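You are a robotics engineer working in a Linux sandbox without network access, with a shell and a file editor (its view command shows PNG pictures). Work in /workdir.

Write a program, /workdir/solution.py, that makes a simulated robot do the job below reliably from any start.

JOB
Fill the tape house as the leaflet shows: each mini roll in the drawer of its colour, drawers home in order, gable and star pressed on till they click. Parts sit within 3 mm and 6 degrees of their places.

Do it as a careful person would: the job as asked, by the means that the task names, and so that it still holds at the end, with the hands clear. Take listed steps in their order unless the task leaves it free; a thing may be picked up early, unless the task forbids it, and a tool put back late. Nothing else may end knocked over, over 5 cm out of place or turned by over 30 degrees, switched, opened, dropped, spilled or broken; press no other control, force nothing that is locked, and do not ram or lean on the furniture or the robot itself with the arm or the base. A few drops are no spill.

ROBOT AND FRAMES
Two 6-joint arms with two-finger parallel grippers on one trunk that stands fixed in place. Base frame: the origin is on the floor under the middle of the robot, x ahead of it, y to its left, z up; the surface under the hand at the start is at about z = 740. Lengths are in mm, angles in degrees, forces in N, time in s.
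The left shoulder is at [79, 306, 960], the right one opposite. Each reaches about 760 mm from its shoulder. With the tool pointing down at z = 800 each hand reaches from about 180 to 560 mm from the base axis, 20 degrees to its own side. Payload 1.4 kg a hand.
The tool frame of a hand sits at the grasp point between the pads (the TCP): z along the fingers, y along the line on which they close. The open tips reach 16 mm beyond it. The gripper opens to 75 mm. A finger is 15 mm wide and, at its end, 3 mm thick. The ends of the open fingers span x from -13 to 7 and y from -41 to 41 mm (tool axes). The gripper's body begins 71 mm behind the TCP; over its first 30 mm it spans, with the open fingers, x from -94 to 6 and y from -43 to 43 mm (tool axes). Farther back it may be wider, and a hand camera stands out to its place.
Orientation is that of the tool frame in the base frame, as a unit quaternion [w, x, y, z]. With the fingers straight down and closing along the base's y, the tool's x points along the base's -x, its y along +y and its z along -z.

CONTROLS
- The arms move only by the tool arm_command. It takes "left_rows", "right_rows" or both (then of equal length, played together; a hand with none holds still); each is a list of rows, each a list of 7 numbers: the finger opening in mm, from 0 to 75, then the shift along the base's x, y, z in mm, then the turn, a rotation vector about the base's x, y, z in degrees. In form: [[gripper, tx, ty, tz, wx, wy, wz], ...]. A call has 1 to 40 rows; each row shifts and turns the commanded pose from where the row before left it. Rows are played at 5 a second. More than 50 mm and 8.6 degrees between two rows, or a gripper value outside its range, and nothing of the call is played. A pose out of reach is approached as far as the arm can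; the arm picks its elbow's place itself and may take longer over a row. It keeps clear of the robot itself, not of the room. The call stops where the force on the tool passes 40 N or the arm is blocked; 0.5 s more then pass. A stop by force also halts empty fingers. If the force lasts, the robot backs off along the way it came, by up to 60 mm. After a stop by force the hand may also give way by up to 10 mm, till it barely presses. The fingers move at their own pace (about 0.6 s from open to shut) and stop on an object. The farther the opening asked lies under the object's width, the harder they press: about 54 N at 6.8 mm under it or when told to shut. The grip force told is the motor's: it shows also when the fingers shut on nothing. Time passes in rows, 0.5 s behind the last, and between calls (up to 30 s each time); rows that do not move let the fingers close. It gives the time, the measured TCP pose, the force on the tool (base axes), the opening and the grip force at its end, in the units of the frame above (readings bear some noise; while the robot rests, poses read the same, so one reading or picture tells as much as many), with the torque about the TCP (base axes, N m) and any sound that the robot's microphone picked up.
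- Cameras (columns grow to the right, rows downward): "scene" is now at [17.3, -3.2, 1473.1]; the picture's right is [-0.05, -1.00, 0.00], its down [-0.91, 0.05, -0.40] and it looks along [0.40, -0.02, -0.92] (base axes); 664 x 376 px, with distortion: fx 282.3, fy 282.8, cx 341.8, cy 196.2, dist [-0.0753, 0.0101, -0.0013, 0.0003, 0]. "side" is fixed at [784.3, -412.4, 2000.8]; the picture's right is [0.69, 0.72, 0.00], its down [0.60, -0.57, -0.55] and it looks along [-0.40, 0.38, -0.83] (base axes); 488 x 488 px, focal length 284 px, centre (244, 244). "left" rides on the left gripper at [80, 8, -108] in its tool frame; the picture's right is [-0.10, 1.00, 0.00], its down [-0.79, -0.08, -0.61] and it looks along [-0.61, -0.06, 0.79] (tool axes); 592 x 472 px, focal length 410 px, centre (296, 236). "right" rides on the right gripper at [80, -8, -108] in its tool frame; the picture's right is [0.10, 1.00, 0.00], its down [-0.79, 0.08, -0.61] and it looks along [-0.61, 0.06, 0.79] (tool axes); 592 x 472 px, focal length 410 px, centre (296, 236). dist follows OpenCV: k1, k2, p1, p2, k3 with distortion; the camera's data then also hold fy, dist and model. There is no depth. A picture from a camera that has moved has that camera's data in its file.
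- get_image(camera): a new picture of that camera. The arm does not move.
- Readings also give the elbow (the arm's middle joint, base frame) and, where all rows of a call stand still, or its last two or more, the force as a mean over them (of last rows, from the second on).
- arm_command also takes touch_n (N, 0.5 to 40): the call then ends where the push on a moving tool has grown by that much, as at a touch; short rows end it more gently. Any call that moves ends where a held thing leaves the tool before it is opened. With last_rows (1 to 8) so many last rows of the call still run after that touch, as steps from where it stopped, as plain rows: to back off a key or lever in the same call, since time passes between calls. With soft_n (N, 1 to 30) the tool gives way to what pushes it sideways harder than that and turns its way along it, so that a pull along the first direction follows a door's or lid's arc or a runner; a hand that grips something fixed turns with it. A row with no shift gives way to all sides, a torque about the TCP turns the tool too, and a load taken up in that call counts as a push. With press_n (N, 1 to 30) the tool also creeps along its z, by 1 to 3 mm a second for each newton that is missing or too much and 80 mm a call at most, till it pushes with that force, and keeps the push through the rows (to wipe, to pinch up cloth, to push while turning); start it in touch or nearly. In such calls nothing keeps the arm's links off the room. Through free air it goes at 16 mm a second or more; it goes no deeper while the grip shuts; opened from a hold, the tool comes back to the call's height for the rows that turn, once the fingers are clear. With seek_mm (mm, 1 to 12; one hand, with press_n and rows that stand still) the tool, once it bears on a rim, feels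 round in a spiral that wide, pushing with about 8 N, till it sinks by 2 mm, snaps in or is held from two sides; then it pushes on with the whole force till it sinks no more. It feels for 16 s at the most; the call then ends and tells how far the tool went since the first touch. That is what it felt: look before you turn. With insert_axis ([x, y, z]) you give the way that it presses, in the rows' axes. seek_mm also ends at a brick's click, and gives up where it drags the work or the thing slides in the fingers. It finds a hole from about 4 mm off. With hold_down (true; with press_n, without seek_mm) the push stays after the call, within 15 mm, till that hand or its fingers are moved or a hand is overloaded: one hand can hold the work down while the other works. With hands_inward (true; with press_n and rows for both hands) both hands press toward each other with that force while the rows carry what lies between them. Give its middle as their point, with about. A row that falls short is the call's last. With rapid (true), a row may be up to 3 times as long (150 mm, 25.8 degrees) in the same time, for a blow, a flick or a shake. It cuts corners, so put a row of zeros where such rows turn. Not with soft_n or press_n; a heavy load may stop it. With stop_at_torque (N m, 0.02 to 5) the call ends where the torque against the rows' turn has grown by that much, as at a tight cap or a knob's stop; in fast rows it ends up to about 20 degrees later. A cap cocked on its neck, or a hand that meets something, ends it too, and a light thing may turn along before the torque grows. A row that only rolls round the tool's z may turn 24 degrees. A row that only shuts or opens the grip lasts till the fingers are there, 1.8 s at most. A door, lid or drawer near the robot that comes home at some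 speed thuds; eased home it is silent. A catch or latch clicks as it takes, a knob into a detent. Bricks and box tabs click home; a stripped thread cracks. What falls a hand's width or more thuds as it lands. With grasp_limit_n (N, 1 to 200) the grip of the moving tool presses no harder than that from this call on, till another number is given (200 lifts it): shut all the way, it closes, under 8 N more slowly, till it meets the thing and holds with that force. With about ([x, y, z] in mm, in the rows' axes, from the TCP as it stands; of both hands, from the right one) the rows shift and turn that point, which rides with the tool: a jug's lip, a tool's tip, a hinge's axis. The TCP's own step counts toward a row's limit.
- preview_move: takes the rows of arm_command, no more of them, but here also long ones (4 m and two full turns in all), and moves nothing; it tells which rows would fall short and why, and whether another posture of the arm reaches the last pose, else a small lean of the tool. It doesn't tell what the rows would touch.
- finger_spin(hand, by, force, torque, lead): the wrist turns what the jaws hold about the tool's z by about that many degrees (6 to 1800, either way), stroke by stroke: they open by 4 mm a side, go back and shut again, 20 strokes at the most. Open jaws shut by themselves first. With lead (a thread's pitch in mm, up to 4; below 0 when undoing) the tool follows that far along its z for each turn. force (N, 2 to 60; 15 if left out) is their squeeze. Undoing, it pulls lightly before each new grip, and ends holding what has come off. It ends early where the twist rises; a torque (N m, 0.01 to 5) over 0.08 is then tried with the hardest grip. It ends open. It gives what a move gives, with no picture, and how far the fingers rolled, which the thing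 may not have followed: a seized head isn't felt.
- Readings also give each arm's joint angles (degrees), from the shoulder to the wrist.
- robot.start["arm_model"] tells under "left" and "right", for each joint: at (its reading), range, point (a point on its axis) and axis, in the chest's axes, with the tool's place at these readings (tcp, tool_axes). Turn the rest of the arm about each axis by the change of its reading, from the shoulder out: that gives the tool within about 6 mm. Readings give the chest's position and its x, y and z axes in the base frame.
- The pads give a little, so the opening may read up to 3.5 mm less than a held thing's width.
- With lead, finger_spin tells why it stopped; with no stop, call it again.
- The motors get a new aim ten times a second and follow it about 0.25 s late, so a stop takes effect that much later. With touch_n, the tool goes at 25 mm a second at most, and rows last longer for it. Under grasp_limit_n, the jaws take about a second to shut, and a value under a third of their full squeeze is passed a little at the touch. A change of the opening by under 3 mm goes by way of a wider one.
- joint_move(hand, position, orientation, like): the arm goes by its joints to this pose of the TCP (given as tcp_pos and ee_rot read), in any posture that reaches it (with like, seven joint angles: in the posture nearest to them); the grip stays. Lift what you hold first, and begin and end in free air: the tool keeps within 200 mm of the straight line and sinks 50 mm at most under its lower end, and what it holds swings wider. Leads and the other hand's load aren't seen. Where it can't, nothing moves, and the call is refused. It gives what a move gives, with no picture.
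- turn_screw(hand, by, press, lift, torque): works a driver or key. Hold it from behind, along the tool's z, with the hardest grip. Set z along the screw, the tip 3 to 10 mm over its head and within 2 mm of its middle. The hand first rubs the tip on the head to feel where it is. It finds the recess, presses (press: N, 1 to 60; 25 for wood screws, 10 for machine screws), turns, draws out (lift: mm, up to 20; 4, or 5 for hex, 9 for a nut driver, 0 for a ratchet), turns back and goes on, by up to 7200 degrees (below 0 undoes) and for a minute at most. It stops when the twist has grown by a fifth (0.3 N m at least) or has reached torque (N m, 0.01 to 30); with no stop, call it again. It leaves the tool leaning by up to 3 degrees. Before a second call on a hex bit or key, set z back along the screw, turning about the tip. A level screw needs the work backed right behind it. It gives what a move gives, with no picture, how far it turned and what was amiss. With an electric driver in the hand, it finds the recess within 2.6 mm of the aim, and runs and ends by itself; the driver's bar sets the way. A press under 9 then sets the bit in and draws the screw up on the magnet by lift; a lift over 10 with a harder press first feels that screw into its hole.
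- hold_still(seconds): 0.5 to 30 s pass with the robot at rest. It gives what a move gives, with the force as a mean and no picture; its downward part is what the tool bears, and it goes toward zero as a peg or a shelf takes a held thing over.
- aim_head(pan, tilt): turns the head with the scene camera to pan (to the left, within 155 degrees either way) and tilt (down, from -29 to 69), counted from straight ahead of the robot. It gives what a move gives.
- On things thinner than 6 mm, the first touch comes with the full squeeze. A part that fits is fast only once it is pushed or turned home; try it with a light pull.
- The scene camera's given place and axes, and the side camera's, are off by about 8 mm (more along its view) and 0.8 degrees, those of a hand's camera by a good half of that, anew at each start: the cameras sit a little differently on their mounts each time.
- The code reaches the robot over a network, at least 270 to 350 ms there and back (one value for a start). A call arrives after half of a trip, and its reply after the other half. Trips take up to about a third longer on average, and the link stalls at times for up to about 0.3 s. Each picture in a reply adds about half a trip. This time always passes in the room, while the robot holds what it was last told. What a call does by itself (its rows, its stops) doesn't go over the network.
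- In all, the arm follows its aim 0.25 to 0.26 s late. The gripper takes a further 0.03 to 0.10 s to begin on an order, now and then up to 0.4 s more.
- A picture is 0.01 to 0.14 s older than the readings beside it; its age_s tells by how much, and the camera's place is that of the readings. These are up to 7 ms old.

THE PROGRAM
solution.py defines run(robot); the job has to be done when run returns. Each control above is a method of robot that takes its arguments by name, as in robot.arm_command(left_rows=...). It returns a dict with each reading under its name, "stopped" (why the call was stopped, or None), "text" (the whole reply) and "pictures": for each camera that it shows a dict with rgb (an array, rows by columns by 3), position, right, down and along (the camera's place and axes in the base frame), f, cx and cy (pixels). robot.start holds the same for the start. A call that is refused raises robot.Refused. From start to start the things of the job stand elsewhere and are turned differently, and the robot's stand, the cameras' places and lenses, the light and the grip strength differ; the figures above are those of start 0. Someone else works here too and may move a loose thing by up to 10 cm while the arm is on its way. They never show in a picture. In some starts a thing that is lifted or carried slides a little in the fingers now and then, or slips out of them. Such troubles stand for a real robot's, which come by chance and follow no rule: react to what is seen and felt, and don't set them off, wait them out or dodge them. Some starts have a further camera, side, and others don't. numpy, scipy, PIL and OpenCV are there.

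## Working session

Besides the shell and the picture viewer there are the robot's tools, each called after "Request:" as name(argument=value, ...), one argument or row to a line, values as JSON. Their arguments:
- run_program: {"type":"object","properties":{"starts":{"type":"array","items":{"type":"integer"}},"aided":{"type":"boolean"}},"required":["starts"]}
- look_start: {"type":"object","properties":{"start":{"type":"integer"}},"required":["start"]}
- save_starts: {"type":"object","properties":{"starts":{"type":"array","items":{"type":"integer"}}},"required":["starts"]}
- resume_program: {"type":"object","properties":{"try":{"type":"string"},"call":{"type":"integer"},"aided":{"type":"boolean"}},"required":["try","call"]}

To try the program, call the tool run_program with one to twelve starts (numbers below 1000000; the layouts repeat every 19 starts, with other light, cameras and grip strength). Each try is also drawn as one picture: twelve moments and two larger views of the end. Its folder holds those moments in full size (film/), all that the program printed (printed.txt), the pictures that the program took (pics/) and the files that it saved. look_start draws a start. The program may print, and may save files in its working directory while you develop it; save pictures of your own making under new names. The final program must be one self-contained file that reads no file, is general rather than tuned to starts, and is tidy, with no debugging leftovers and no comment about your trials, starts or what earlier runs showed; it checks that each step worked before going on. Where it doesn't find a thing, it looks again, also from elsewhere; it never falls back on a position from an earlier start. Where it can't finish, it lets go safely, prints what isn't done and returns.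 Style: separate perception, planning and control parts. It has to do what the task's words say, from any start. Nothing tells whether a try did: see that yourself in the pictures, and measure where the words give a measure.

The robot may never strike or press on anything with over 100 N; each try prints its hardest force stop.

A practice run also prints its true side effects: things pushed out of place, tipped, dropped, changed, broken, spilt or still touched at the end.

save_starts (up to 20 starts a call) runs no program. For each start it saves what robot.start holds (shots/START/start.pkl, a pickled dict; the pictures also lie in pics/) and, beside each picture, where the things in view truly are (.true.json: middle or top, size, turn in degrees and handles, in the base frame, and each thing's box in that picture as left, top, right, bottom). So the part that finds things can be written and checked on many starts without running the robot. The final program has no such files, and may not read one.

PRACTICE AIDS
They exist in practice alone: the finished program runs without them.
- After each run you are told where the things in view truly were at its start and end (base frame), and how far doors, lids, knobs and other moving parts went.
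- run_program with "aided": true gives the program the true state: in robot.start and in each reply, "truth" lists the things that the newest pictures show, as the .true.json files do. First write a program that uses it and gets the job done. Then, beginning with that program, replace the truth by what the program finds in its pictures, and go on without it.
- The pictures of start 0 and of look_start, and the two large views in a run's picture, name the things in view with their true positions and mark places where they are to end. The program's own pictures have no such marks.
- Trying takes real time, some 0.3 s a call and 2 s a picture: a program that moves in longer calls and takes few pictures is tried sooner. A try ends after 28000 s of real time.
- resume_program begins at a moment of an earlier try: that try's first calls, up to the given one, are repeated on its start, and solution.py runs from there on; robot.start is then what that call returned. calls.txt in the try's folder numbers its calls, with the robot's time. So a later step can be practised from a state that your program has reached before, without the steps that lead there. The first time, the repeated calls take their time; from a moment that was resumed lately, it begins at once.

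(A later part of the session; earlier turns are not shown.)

View /workdir/v/m0.png

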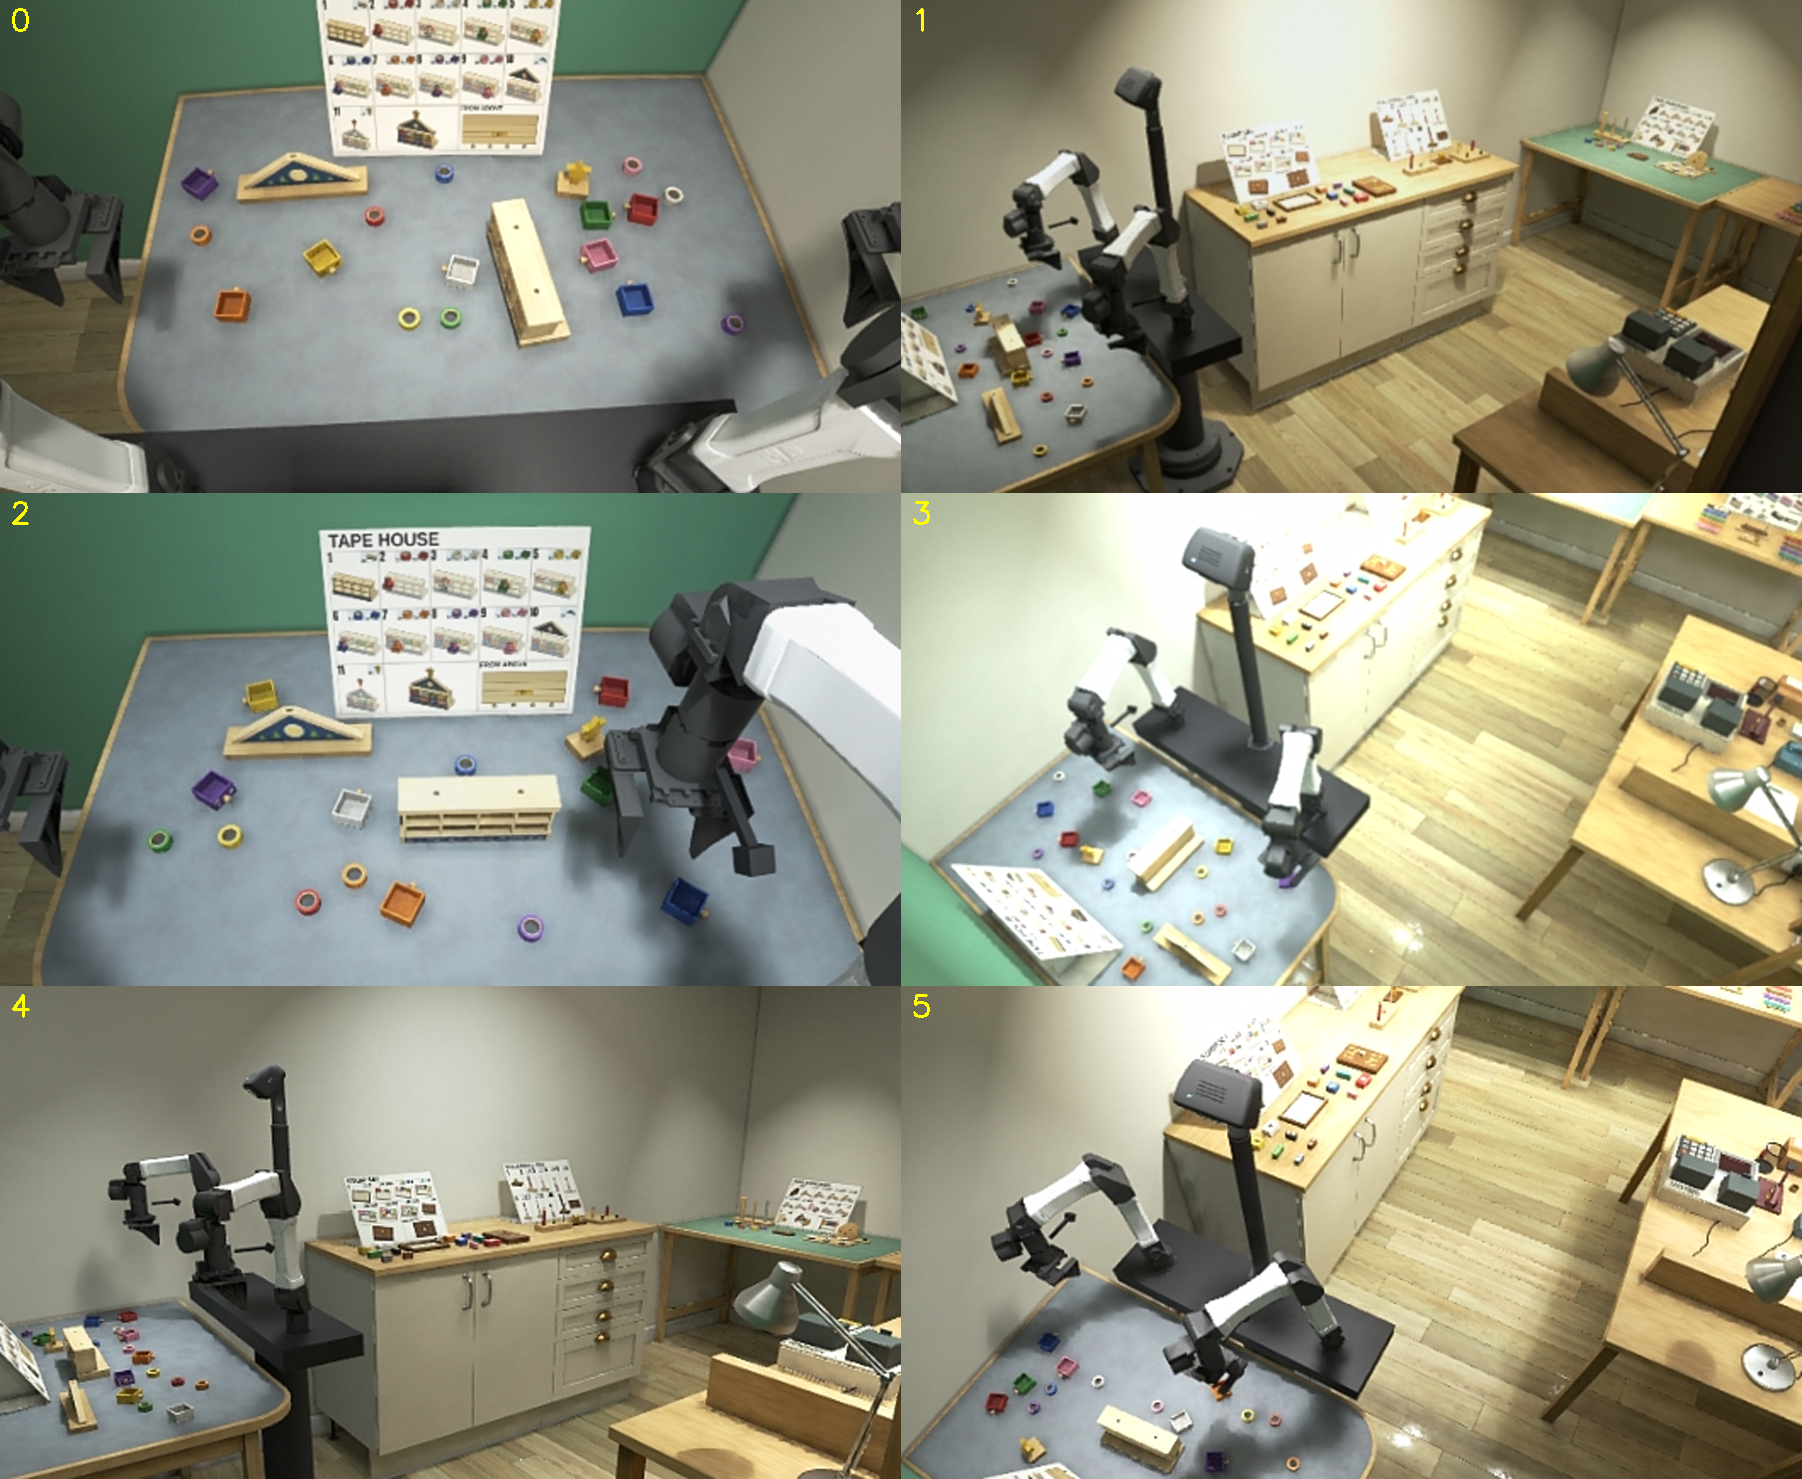

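View /workdir/v/m1.png

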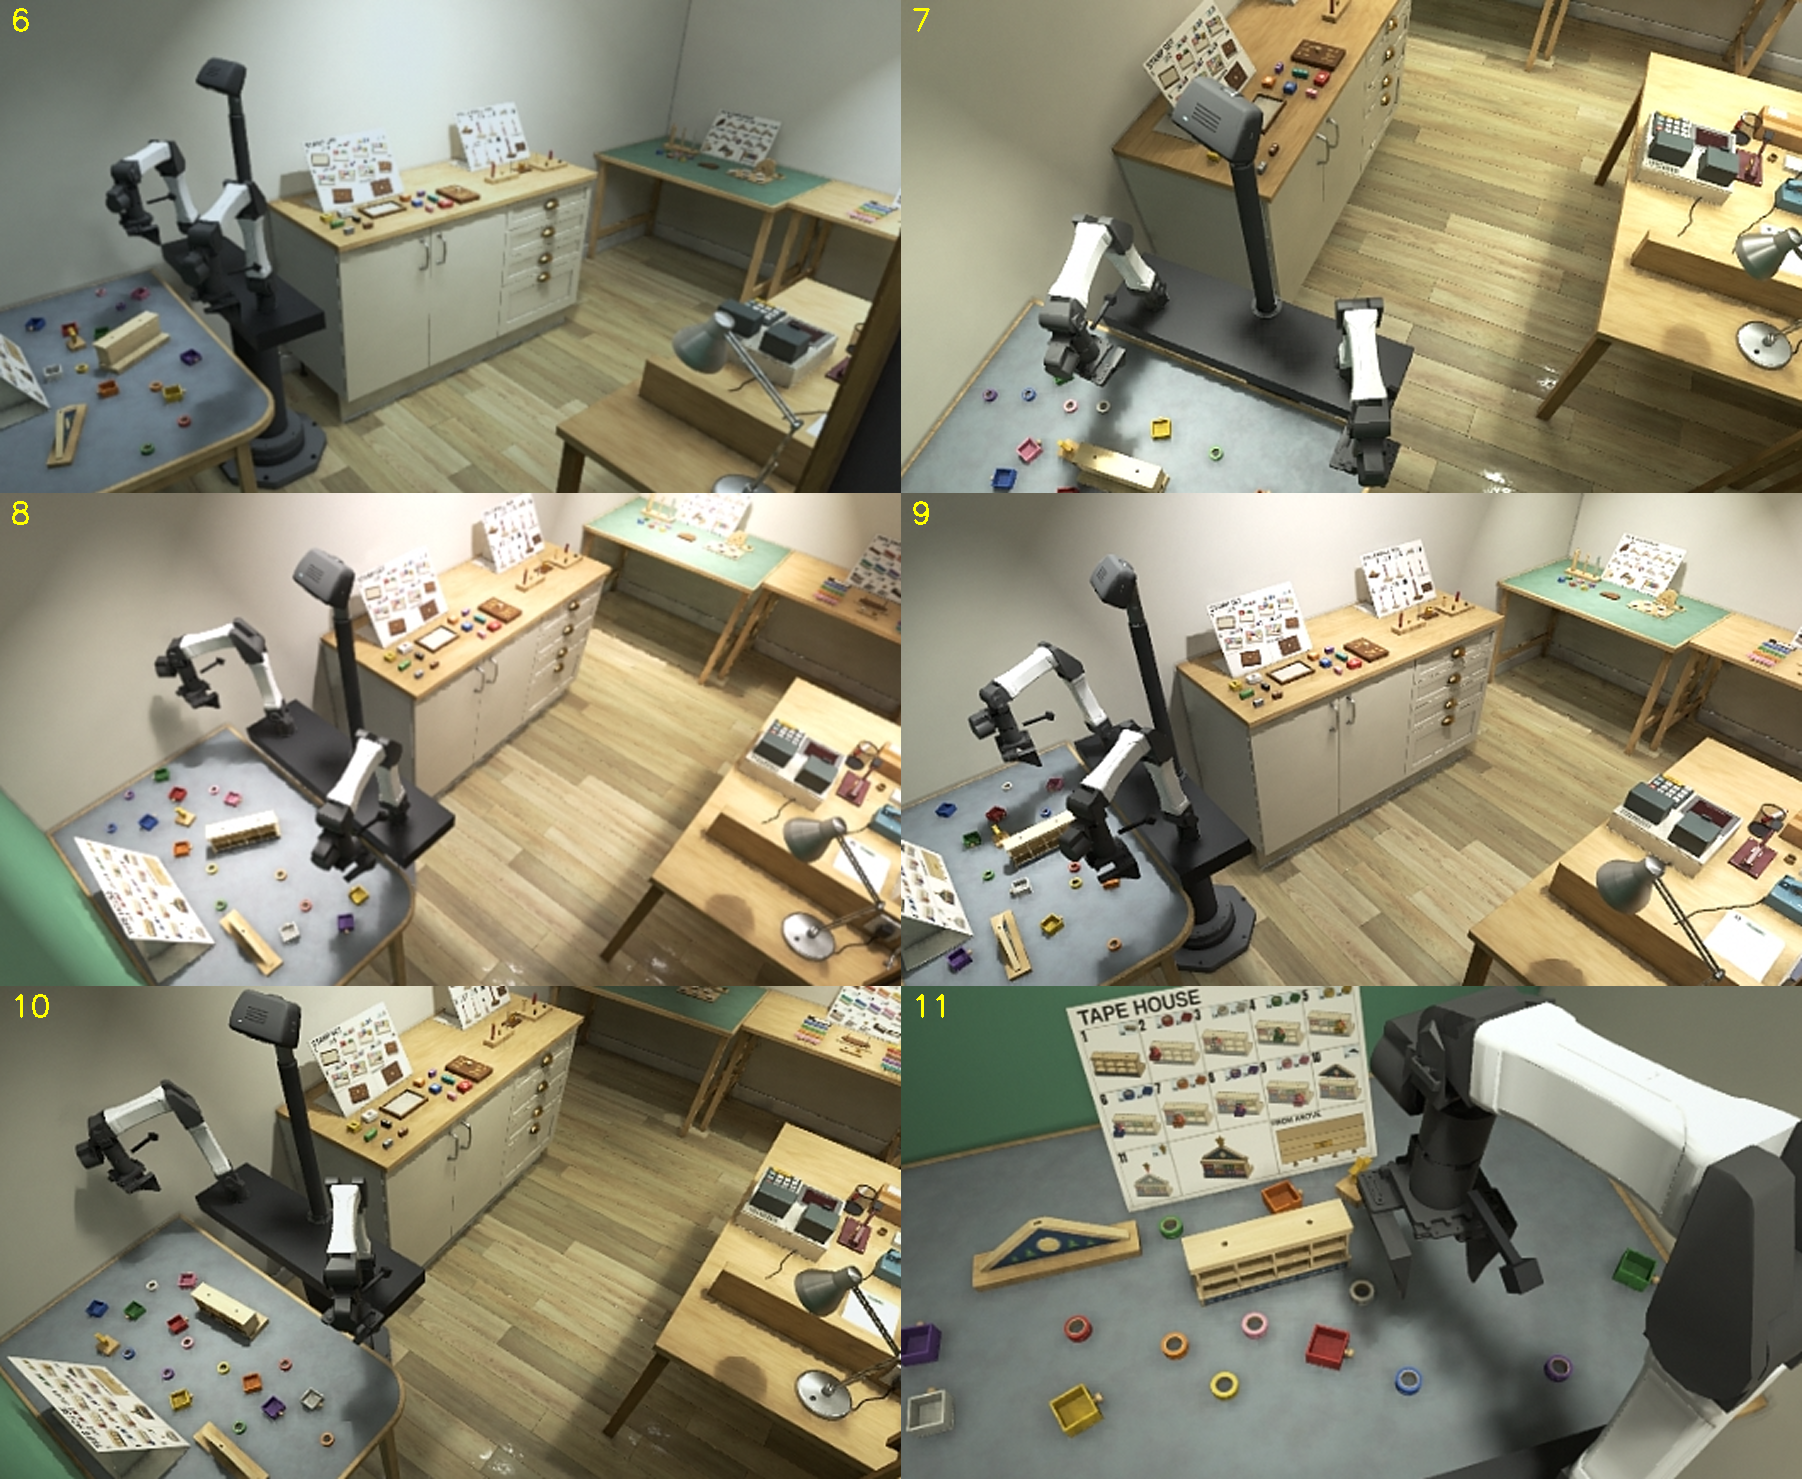

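View /workdir/v/m2.png

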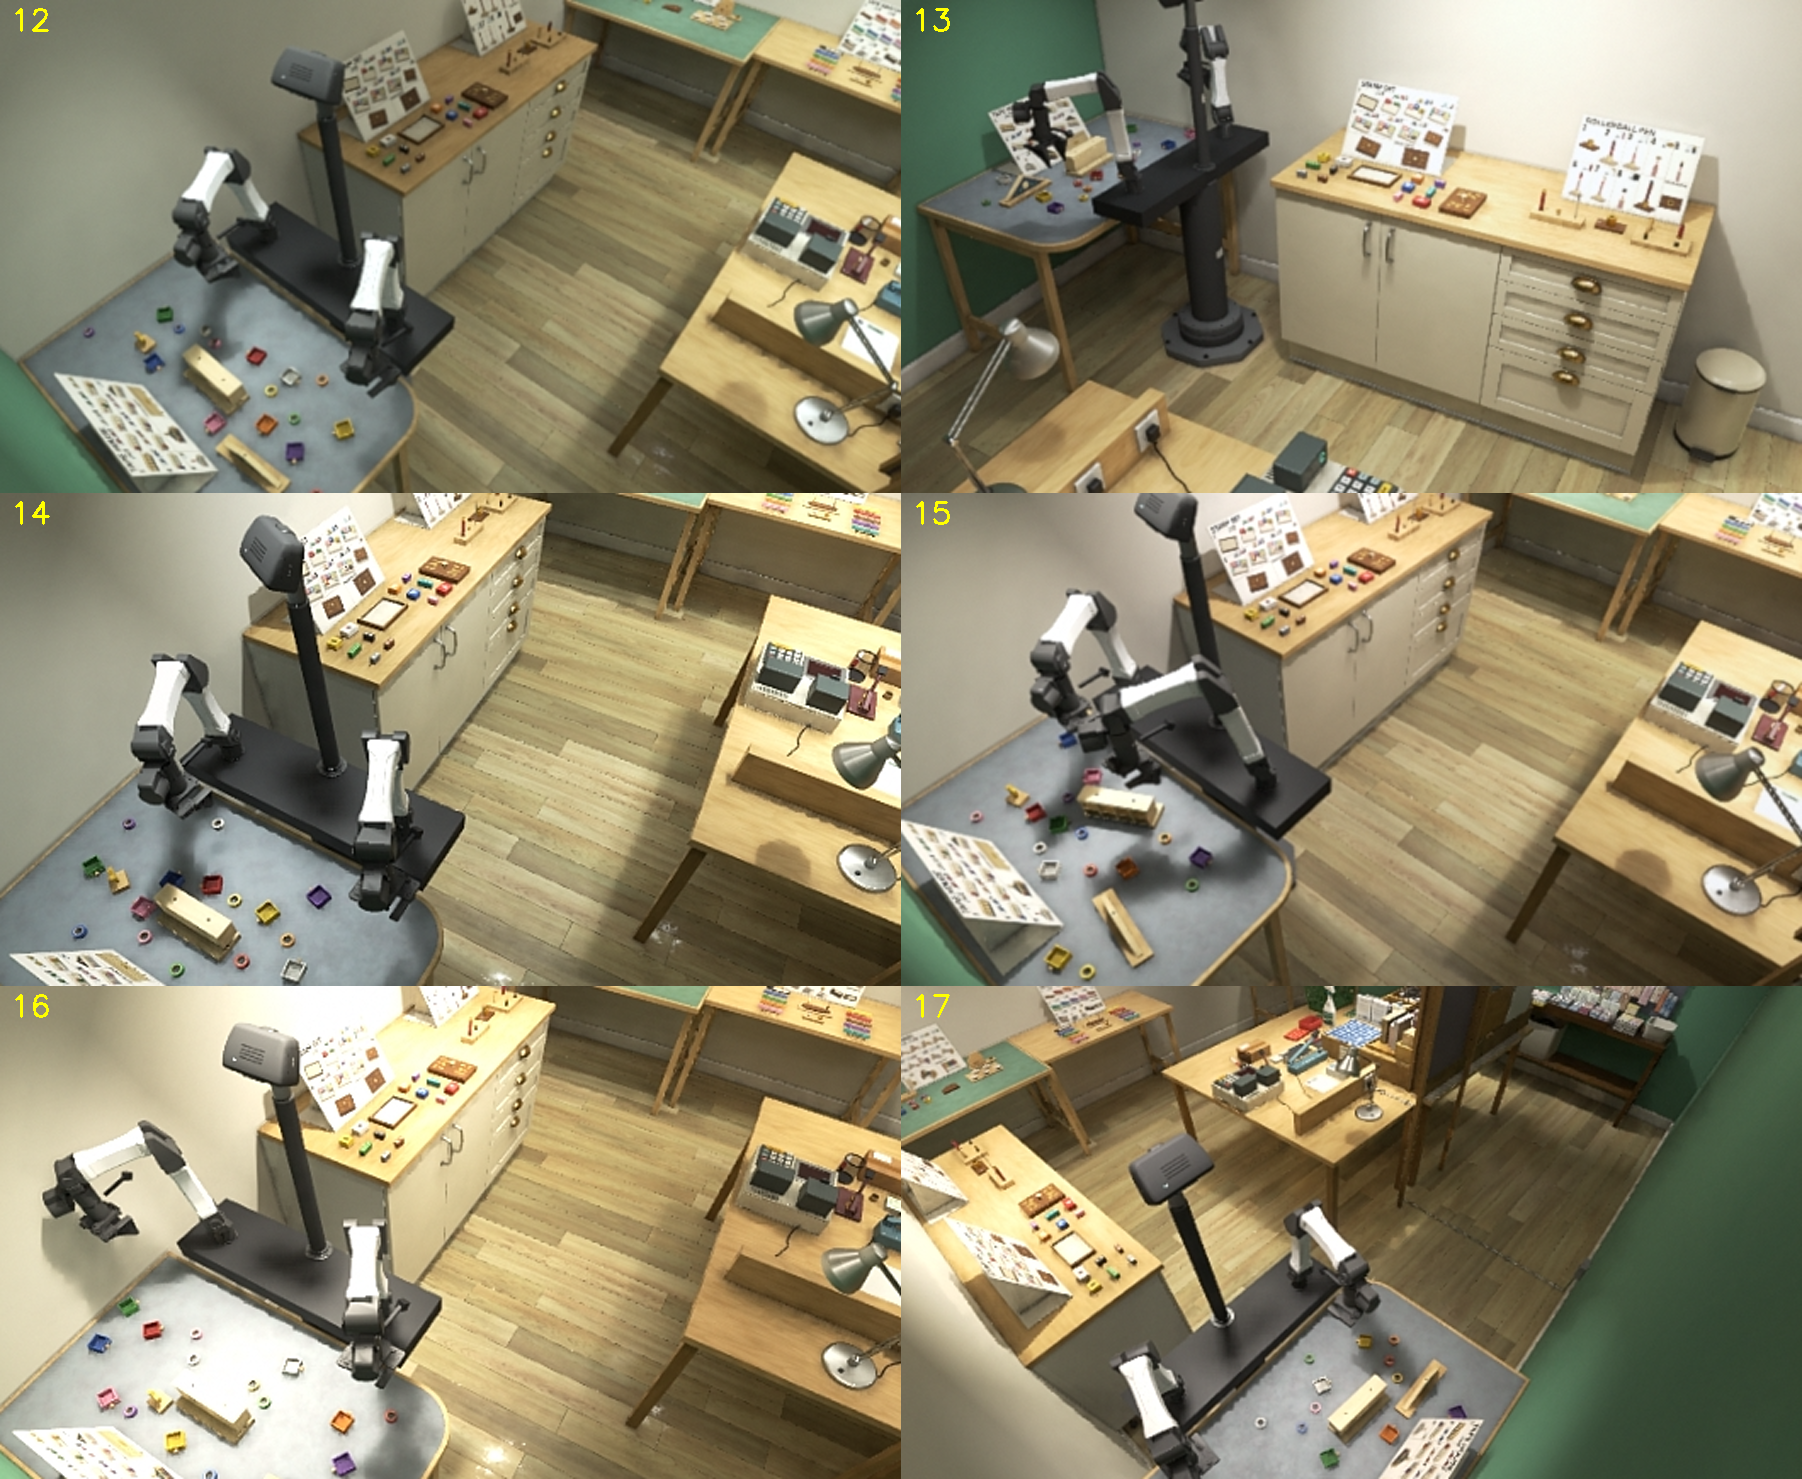

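```bash
cd /workdir; python3 -c "
import json,pickle,glob
import numpy as np
for i in range(19):
    T={}
    for f in glob.glob(f'shots/{i}/pics/*.true.json'):
        for x in json.load(open(f))['things']: T[(x['name'],tuple(x['centre']))]=x
    s=pickle.load(open(f'/workdir/shots/{i}/start.pkl','rb'))
    names=[x['name'] for x in T.values()]
    h=[x for x in T.values() if x['name']=='plywood house']
    print(i,{n:names.count(n) for n in set(names)},[(a['centre'],a['yaw']) for a in h],s.get('head pan, tilt'),[(c,p['rgb'].shape[:2],round(p['f']),'dist' in p) for c,p in s['pictures'].items()], s['left_tcp_pos'],s['right_tcp_pos'], s['pictures']['scene']['position'])
"

```

```text
0 {'mini roll': 7, 'plywood house': 1, 'little drawer': 8} [([416.0, -197.0, 787.0], -172.0)] [-2.9, 66.3] [('scene', (376, 664), 282, True), ('right', (472, 592), 410, False), ('left', (472, 592), 410, False), ('side', (488, 488), 284, False)] [303.1, 395.6, 985.3] [206.4, -517.3, 1029.1] [  17.3   -3.2 1473.1]
1 {'mini roll': 7, 'plywood house': 1, 'little drawer': 8} [([538.0, -48.0, 787.0], -90.0)] None [('scene', (376, 664), 392, True), ('right', (472, 592), 410, False), ('left', (472, 592), 410, False), ('side', (488, 488), 620, False)] [257.4, 469.4, 984.2] [303.6, -137.7, 986.1] [ 695.9 1964.9 2029.7]
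2 {'mini roll': 7, 'plywood house': 1, 'little drawer': 8} [([493.0, -89.0, 787.0], -90.0)] [-1.9, 58.7] [('scene', (376, 664), 325, True), ('right', (472, 592), 410, False), ('left', (472, 592), 410, False), ('side', (488, 488), 269, False)] [291.3, 415.4, 984.8] [301.6, -253.0, 987.0] [  27.6   -2.4 1482.2]
3 {'mini roll': 7, 'plywood house': 1, 'little drawer': 8} [([440.0, 14.0, 787.0], 0.0)] None [('scene', (376, 664), 301, True), ('right', (472, 592), 410, False), ('left', (472, 592), 410, False), ('side', (488, 488), 646, False)] [276.0, 440.6, 984.4] [324.4, -223.1, 986.4] [ 768.5  879.3 2192.5]
4 {'mini roll': 7, 'plywood house': 1, 'little drawer': 8} [([579.0, -65.0, 787.0], 90.0)] None [('scene', (376, 664), 425, True), ('right', (472, 592), 410, False), ('left', (472, 592), 410, False), ('side', (488, 488), 341, False)] [275.1, 447.7, 1016.2] [251.5, -479.1, 1017.4] [ 823.8 2114.5 1513.2]
5 {'mini roll': 7, 'plywood house': 1, 'little drawer': 8} [([551.0, -44.0, 787.0], -84.0)] None [('scene', (376, 664), 328, True), ('right', (472, 592), 410, False), ('left', (472, 592), 410, False), ('side', (488, 488), 533, False)] [306.1, 132.5, 985.8] [268.4, -458.9, 983.6] [ 743.8  669.9 2271.9]
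6 {'mini roll': 7, 'plywood house': 1, 'little drawer': 8} [([456.0, 120.0, 787.0], 27.0)] None [('scene', (376, 664), 386, True), ('right', (472, 592), 410, False), ('left', (472, 592), 410, False), ('side', (488, 488), 445, False)] [246.7, 481.5, 984.5] [258.1, -94.5, 1027.2] [ 806.4 2078.1 1897.2]
7 {'mini roll': 7, 'plywood house': 1, 'little drawer': 8} [([533.0, -153.0, 787.0], -84.0)] None [('scene', (376, 664), 346, True), ('right', (472, 592), 410, False), ('left', (472, 592), 410, False), ('side', (488, 488), 356, False)] [285.9, 432.1, 1006.7] [319.7, -231.1, 1016.9] [ 729.7  522.  2252.3]
8 {'mini roll': 7, 'plywood house': 1, 'little drawer': 8} [([428.0, -89.0, 787.0], 151.0)] None [('scene', (376, 664), 294, True), ('right', (472, 592), 410, False), ('left', (472, 592), 410, False), ('side', (488, 488), 638, False)] [292.7, 408.9, 984.6] [219.4, -510.5, 985.5] [ 734.1 1072.8 2185.9]
9 {'mini roll': 7, 'plywood house': 1, 'little drawer': 8} [([425.0, -76.0, 787.0], -179.0)] None [('scene', (376, 664), 330, True), ('right', (472, 592), 410, False), ('left', (472, 592), 410, False), ('side', (488, 488), 534, False)] [280.8, 435.9, 984.3] [324.5, -223.5, 986.6] [ 480.2 1536.5 2064.2]
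10 {'mini roll': 7, 'plywood house': 1, 'little drawer': 8} [([384.0, 7.0, 787.0], 97.0)] None [('scene', (376, 664), 308, True), ('right', (472, 592), 410, False), ('left', (472, 592), 410, False), ('side', (488, 488), 640, False)] [242.0, 488.2, 984.6] [279.0, -434.7, 1007.2] [ 767.  1102.7 2116.8]
11 {'mini roll': 7, 'plywood house': 1, 'little drawer': 8} [([559.0, -91.0, 787.0], -87.0)] [-16.1, 59.5] [('scene', (376, 664), 357, True), ('right', (472, 592), 410, False), ('left', (472, 592), 410, False), ('side', (488, 488), 288, False)] [281.6, 435.3, 1019.4] [320.8, -229.2, 985.9] [  23.7  -20.1 1481.1]
12 {'mini roll': 7, 'plywood house': 1, 'little drawer': 8} [([553.0, -28.0, 787.0], -89.0)] None [('scene', (376, 664), 310, True), ('right', (472, 592), 410, False), ('left', (472, 592), 410, False), ('side', (488, 488), 645, False)] [269.3, 453.3, 983.6] [304.7, -139.7, 1014.5] [ 761.4 1003.9 2204.6]
13 {'gable': 1, 'plywood house': 1, 'star': 1, 'little drawer': 7, 'mini roll': 6} [([558.0, 30.0, 787.0], 94.0)] None [('scene', (376, 664), 478, True), ('right', (472, 592), 410, False), ('left', (472, 592), 410, False), ('side', (488, 488), 610, False)] [246.4, 484.2, 1016.8] [279.9, -444.5, 984.5] [-1928.8  2388.8  2209.2]
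14 {'mini roll': 7, 'plywood house': 1, 'little drawer': 8} [([538.0, -48.0, 787.0], -90.0)] None [('scene', (376, 664), 334, True), ('right', (472, 592), 410, False), ('left', (472, 592), 410, False), ('side', (488, 488), 615, False)] [278.9, 437.6, 982.8] [294.2, -156.8, 985.9] [ 811.6  829.4 2115.1]
15 {'mini roll': 7, 'plywood house': 1, 'little drawer': 8} [([362.0, -35.0, 787.0], 118.0)] None [('scene', (376, 664), 326, True), ('right', (472, 592), 410, False), ('left', (472, 592), 410, False), ('side', (488, 488), 296, False)] [310.0, 120.6, 987.4] [297.4, -148.2, 1010.1] [ 788.2 1138.7 2088.2]
16 {'mini roll': 7, 'plywood house': 1, 'little drawer': 8} [([533.0, 36.0, 787.0], -90.0)] None [('scene', (376, 664), 320, True), ('right', (472, 592), 410, False), ('left', (472, 592), 410, False), ('side', (488, 488), 326, False)] [258.4, 465.5, 1028.2] [265.5, -456.8, 1024.0] [ 793.1  893.7 2158.4]
17 {'mini roll': 7, 'plywood house': 1, 'little drawer': 8} [([542.0, 83.0, 787.0], -95.0)] None [('scene', (376, 664), 243, True), ('right', (472, 592), 410, False), ('left', (472, 592), 410, False), ('side', (488, 488), 421, False)] [306.2, 250.4, 986.3] [292.7, -410.9, 983.8] [ 765.5 -366.2 2144.7]
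18 {'mini roll': 7, 'plywood house': 1, 'little drawer': 8} [([546.0, -79.0, 787.0], -68.0)] None [('scene', (376, 664), 314, True), ('right', (472, 592), 410, False), ('left', (472, 592), 410, False), ('side', (488, 488), 591, False)] [289.9, 422.6, 1017.3] [288.1, -168.3, 986.7] [ 710.2  743.9 2279.3]
```

Request:
look_start(
  start=2,
)

```text
t: 0.0
left_tcp_pos: [291.3, 415.4, 984.8]
left_ee_rot: [-0.003, -0.003, 1.0, 0.004]
left_ft_force: [0.6, 0.8, -0.1]
left_wrist_torque: [0.02, 0.0, -0.01]
left_gripper_width: 74.8
left_grip_force: 0.1
left_joint angles: [-22.5, 5.9, 0.0, 97.4, 76.9, 90.6, -22.2]
left_elbow: [103.6, 315.2, 1222.2]
right_tcp_pos: [301.6, -253.0, 987.0]
right_ee_rot: [0.002, -0.002, 1.0, 0.006]
right_ft_force: [-0.5, -1.2, -0.7]
right_wrist_torque: [0.0, -0.03, -0.01]
right_gripper_width: 75.2
right_grip_force: 0.0
right_joint angles: [9.0, 3.4, 0.0, 99.4, 76.8, 89.3, 8.8]
right_elbow: [94.1, -293.3, 1224.6]
chest position: [-0.1, -0.0, 959.9]
chest axes: [[1.0, -0.0002, 0.0], [0.0002, 1.0, 0.0], [0.0, 0.0, 1.0]]
head pan, tilt: [-1.9, 58.7]
pictures: runs/002_start2/pics/000_scene.png, runs/002_start2/pics/000_right.png, runs/002_start2/pics/000_left.png, runs/002_start2/pics/000_side.png
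```

```bash
cd /workdir; python3 -c "
import json,pickle,glob,cv2
import numpy as np
W=[]
for i in range(19):
    T={}
    for f in glob.glob(f'shots/{i}/pics/*.true.json'):
        for x in json.load(open(f))['things']: T[(x['name'],tuple(x['centre']))]=x
    im=np.full((420,600,3),255,np.uint8)
    P=lambda x,y:(int(300-y*0.45),int(400-x*0.45))
    for x in T.values():
        c=np.array(x['centre'][:2]);a=np.radians(x['yaw']);s=x['size']
        # yaw seems to be that of the first size axis, or the second
        if x['name']=='little drawer': s=[s[0],s[1]]
        R=np.array([[np.cos(a),-np.sin(a)],[np.sin(a),np.cos(a)]])
        pts=np.array([P(*(c+R@np.array([u*s[0]/2,v*s[1]/2]))) for u,v in((1,1),(1,-1),(-1,-1),(-1,1))])
        if 'roll' in x['name']: cv2.circle(im,P(*c),8,(255,0,0),1)
        else:
            cv2.polylines(im,[pts],True,(0,0,0),1)
            cv2.line(im,P(*c),P(*(c+R@np.array([0,-50]))),(0,0,255),1)
    for sy in (300,-300):
        cv2.circle(im,P(60,sy),4,(0,0,0),-1)
        cv2.circle(im,P(60,sy),int(500*.45),(0,200,0),1)
    cv2.putText(im,str(i),(10,30),0,1,(0,0,0),2)
    W.append(im)
    if i==13: print([x for x in T.values() if x['name'] in('gable','star')])
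W.append(W[0]*0)
cv2.imwrite('v/a.png',cv2.resize(np.vstack([np.hstack(W[j:j+4]) for j in range(0,20,4)]),None,fx=0.8,fy=0.8,interpolation=cv2.INTER_AREA))
"

```

```text
[{'name': 'gable', 'centre': [612.0, 361.0, 786.0], 'size': [225.0, 16.0, 79.0], 'yaw': -88.0, 'tilt': 0, 'foot_top_z': [747.0, 826.0], 'box': [200, 309, 294, 367]}, {'name': 'star', 'centre': [663.0, -103.0, 782.0], 'size': [46.0, 12.0, 66.0], 'yaw': -63.0, 'tilt': 0, 'foot_top_z': [748.0, 815.0]}]
```

View /workdir/v/a.png

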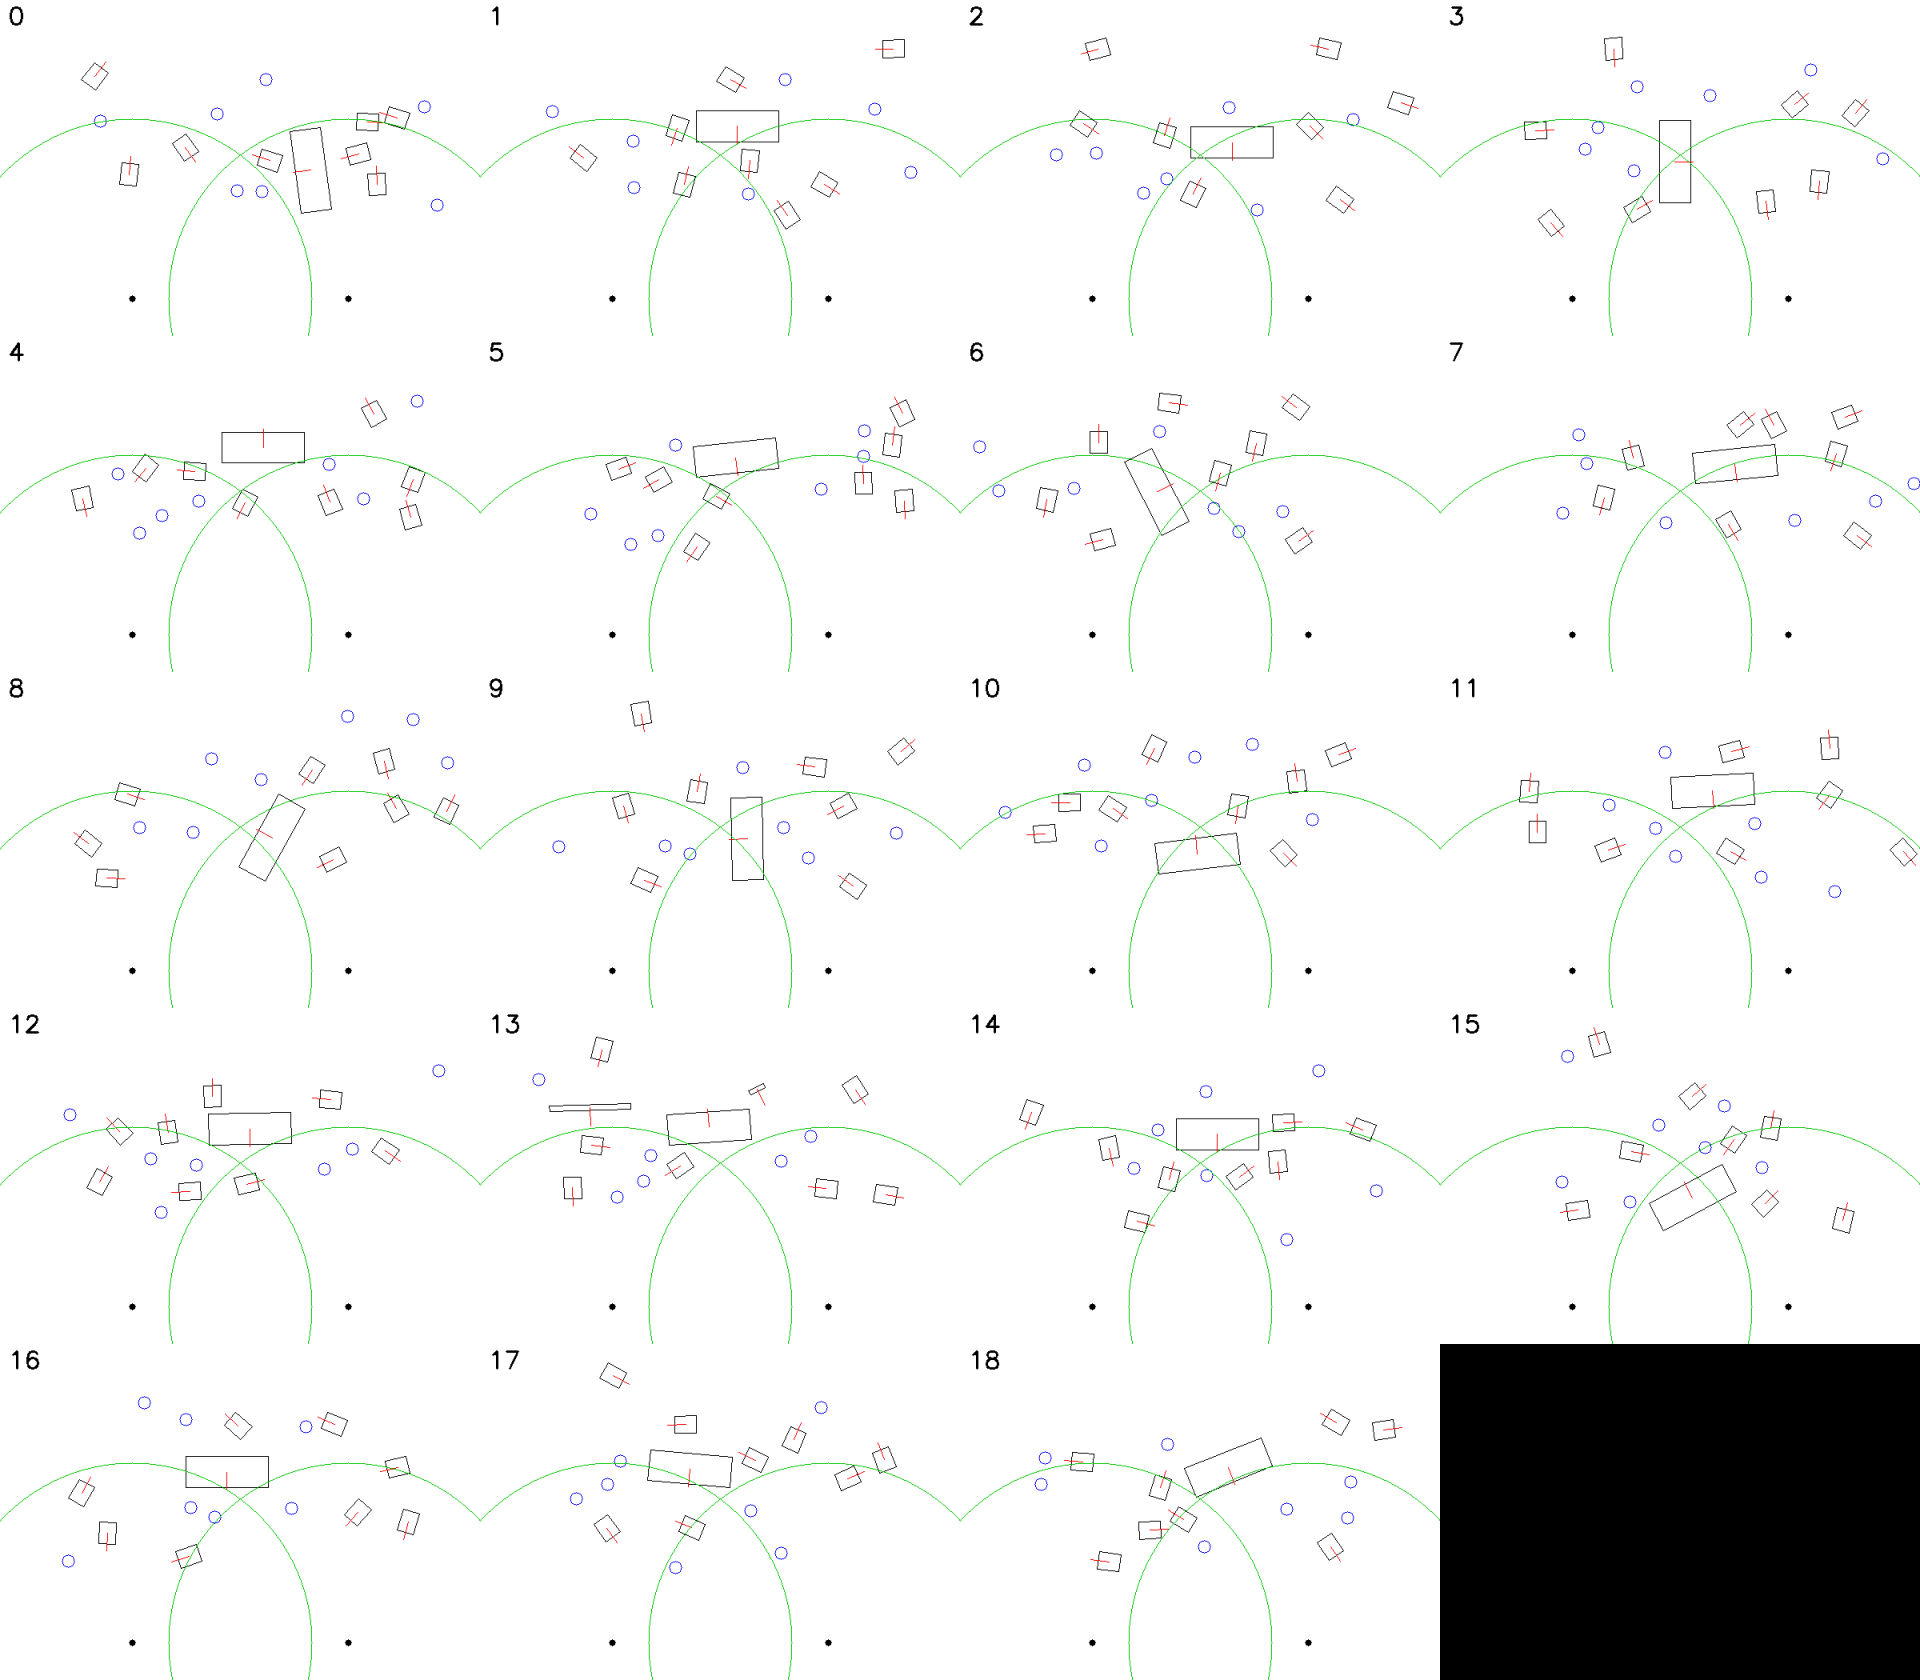

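View /workdir/runs/002_start2/pics/000_scene.png

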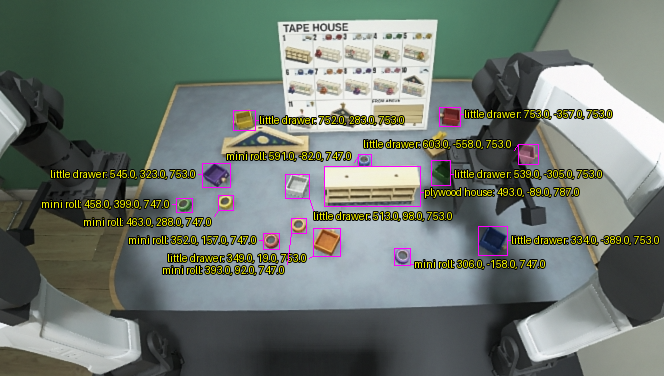

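```bash
mkdir -p /workdir/dev && cd /workdir && cat > dev/kin0.py <<'EOF'
import numpy as np, pickle
from scipy.spatial.transform import Rotation as Ro
def poe(m,q):
    R=np.eye(3);p=np.zeros(3)
    for a,pt,at,qq in zip(m['axis'],m['point'],m['at'],q):
        a=np.array(a);pt=np.array(pt)
        if np.linalg.norm(a)<.5: continue
        Ri=Ro.from_rotvec(a/np.linalg.norm(a)*np.radians(qq-at)).as_matrix()
        p=p+R@(pt-Ri@pt);R=R@Ri
    return R@np.array(m['tcp'])+p+[0,0,960], R@np.array(m['tool_axes']).T
if __name__=='__main__':
  np.set_printoptions(precision=2,suppress=True)
  for i in (0,1,2,5,13):
    s=pickle.load(open(f'shots/{i}/start.pkl','rb'))
    for h in('left','right'):
        m=s['arm_model'][h]
        print(i,h,poe(m,[0,0,0,90,90,90,0])[0],poe(m,[0,90,0,0,0,90,0])[0],poe(m,[0,0,0,90,90,120,0])[0],poe(m,[0,0,0,90,90,90,30])[0], poe(m,[30,0,0,90,90,90,0])[0])
        p=s['pictures'][h];q=s[h+'_ee_rot'];R=Ro.from_quat(q[1:]+q[:1]).as_matrix()
        print('   cam',R.T@(p['position']-s[h+'_tcp_pos']),(R.T@np.array([p['right'],p['down'],p['along']]).T).T.round(3).tolist())
EOF
python3 dev/kin0.py; python3 -c "
import cv2,numpy as np
a=cv2.imread('shots/11/pics/000_scene.png')[0:220,340:520];b=cv2.imread('shots/2/pics/000_scene.png')[30:250,430:610]
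cv2.imwrite('v/a.png',cv2.resize((np.hstack([a,b])/255.)**0.6*255,None,fx=4,fy=4,interpolation=cv2.INTER_CUBIC))"
```

```text
0 left [ 281.03  300.06 1043.73] [829.32 300.05 976.07] [ 281.03  383.17 1066.02] [ 286.89  278.09 1043.73] [ 251.45  189.53 1043.73]
   cam [  79.09    7.66 -108.22] [[-0.099, 0.995, -0.002], [-0.787, -0.08, -0.611], [-0.608, -0.059, 0.791]]
0 right [ 280.97 -299.96 1043.7 ] [ 829.29 -299.97  975.95] [ 280.96 -383.11 1065.95] [ 286.88 -277.93 1043.7 ] [ 251.34 -189.48 1043.7 ]
   cam [  80.11   -7.69 -107.88] [[0.098, 0.995, 0.0], [-0.787, 0.078, -0.612], [-0.609, 0.06, 0.791]]
1 left [ 281.02  300.   1043.72] [829.23 300.01 976.  ] [ 281.02  383.13 1065.98] [ 286.91  278.   1043.72] [ 251.41  189.49 1043.72]
   cam [  79.78    7.46 -107.97] [[-0.1, 0.995, 0.001], [-0.786, -0.078, -0.613], [-0.61, -0.062, 0.79]]
1 right [ 280.93 -300.04 1043.7 ] [ 829.33 -300.07  976.02] [ 280.92 -383.19 1065.98] [ 286.8 -278.  1043.7] [ 251.35 -189.57 1043.7 ]
   cam [  79.42   -7.71 -107.74] [[0.095, 0.996, 0.001], [-0.787, 0.076, -0.613], [-0.61, 0.058, 0.79]]
2 left [ 281.02  300.02 1043.68] [829.3  300.   976.18] [ 281.02  383.21 1065.97] [ 286.87  278.06 1043.68] [ 251.42  189.51 1043.68]
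   cam [  80.31    8.05 -108.06] [[-0.101, 0.995, -0.001], [-0.787, -0.08, -0.612], [-0.609, -0.061, 0.791]]
2 right [ 281.03 -300.06 1043.67] [ 829.27 -300.06  976.02] [ 281.03 -383.2  1066.  ] [ 286.91 -278.05 1043.67] [ 251.44 -189.53 1043.67]
   cam [  79.81   -8.09 -107.73] [[0.095, 0.995, -0.001], [-0.787, 0.074, -0.612], [-0.609, 0.059, 0.791]]
5 left [ 281.    299.96 1043.71] [829.29 299.94 975.86] [ 281.01  383.08 1065.97] [ 286.9   277.98 1043.71] [ 251.37  189.46 1043.71]
   cam [  79.91    7.4  -108.34] [[-0.097, 0.995, -0.0], [-0.787, -0.077, -0.612], [-0.609, -0.06, 0.791]]
5 right [ 281.01 -300.01 1043.67] [ 829.28 -300.    975.95] [ 281.02 -383.14 1065.97] [ 286.87 -278.02 1043.67] [ 251.41 -189.51 1043.67]
   cam [  79.38   -7.74 -107.69] [[0.098, 0.995, 0.001], [-0.786, 0.077, -0.614], [-0.611, 0.06, 0.789]]
13 left [ 281.04  300.01 1043.67] [829.34 300.01 976.08] [ 281.04  383.16 1065.96] [ 286.93  278.01 1043.67] [ 251.43  189.49 1043.67]
   cam [  79.95    7.91 -108.3 ] [[-0.095, 0.996, 0.0], [-0.787, -0.075, -0.612], [-0.61, -0.058, 0.791]]
13 right [ 280.99 -299.98 1043.71] [ 829.23 -299.96  976.14] [ 280.99 -383.14 1066.01] [ 286.88 -278.01 1043.71] [ 251.37 -189.48 1043.71]
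   cam [  79.86   -8.14 -108.05] [[0.1, 0.995, 0.001], [-0.787, 0.08, -0.612], [-0.609, 0.06, 0.791]][ WARN:0@0.095] global loadsave.cpp:1063 imwrite_ Unsupported depth image for selected encoder is fallbacked to CV_8U.
```

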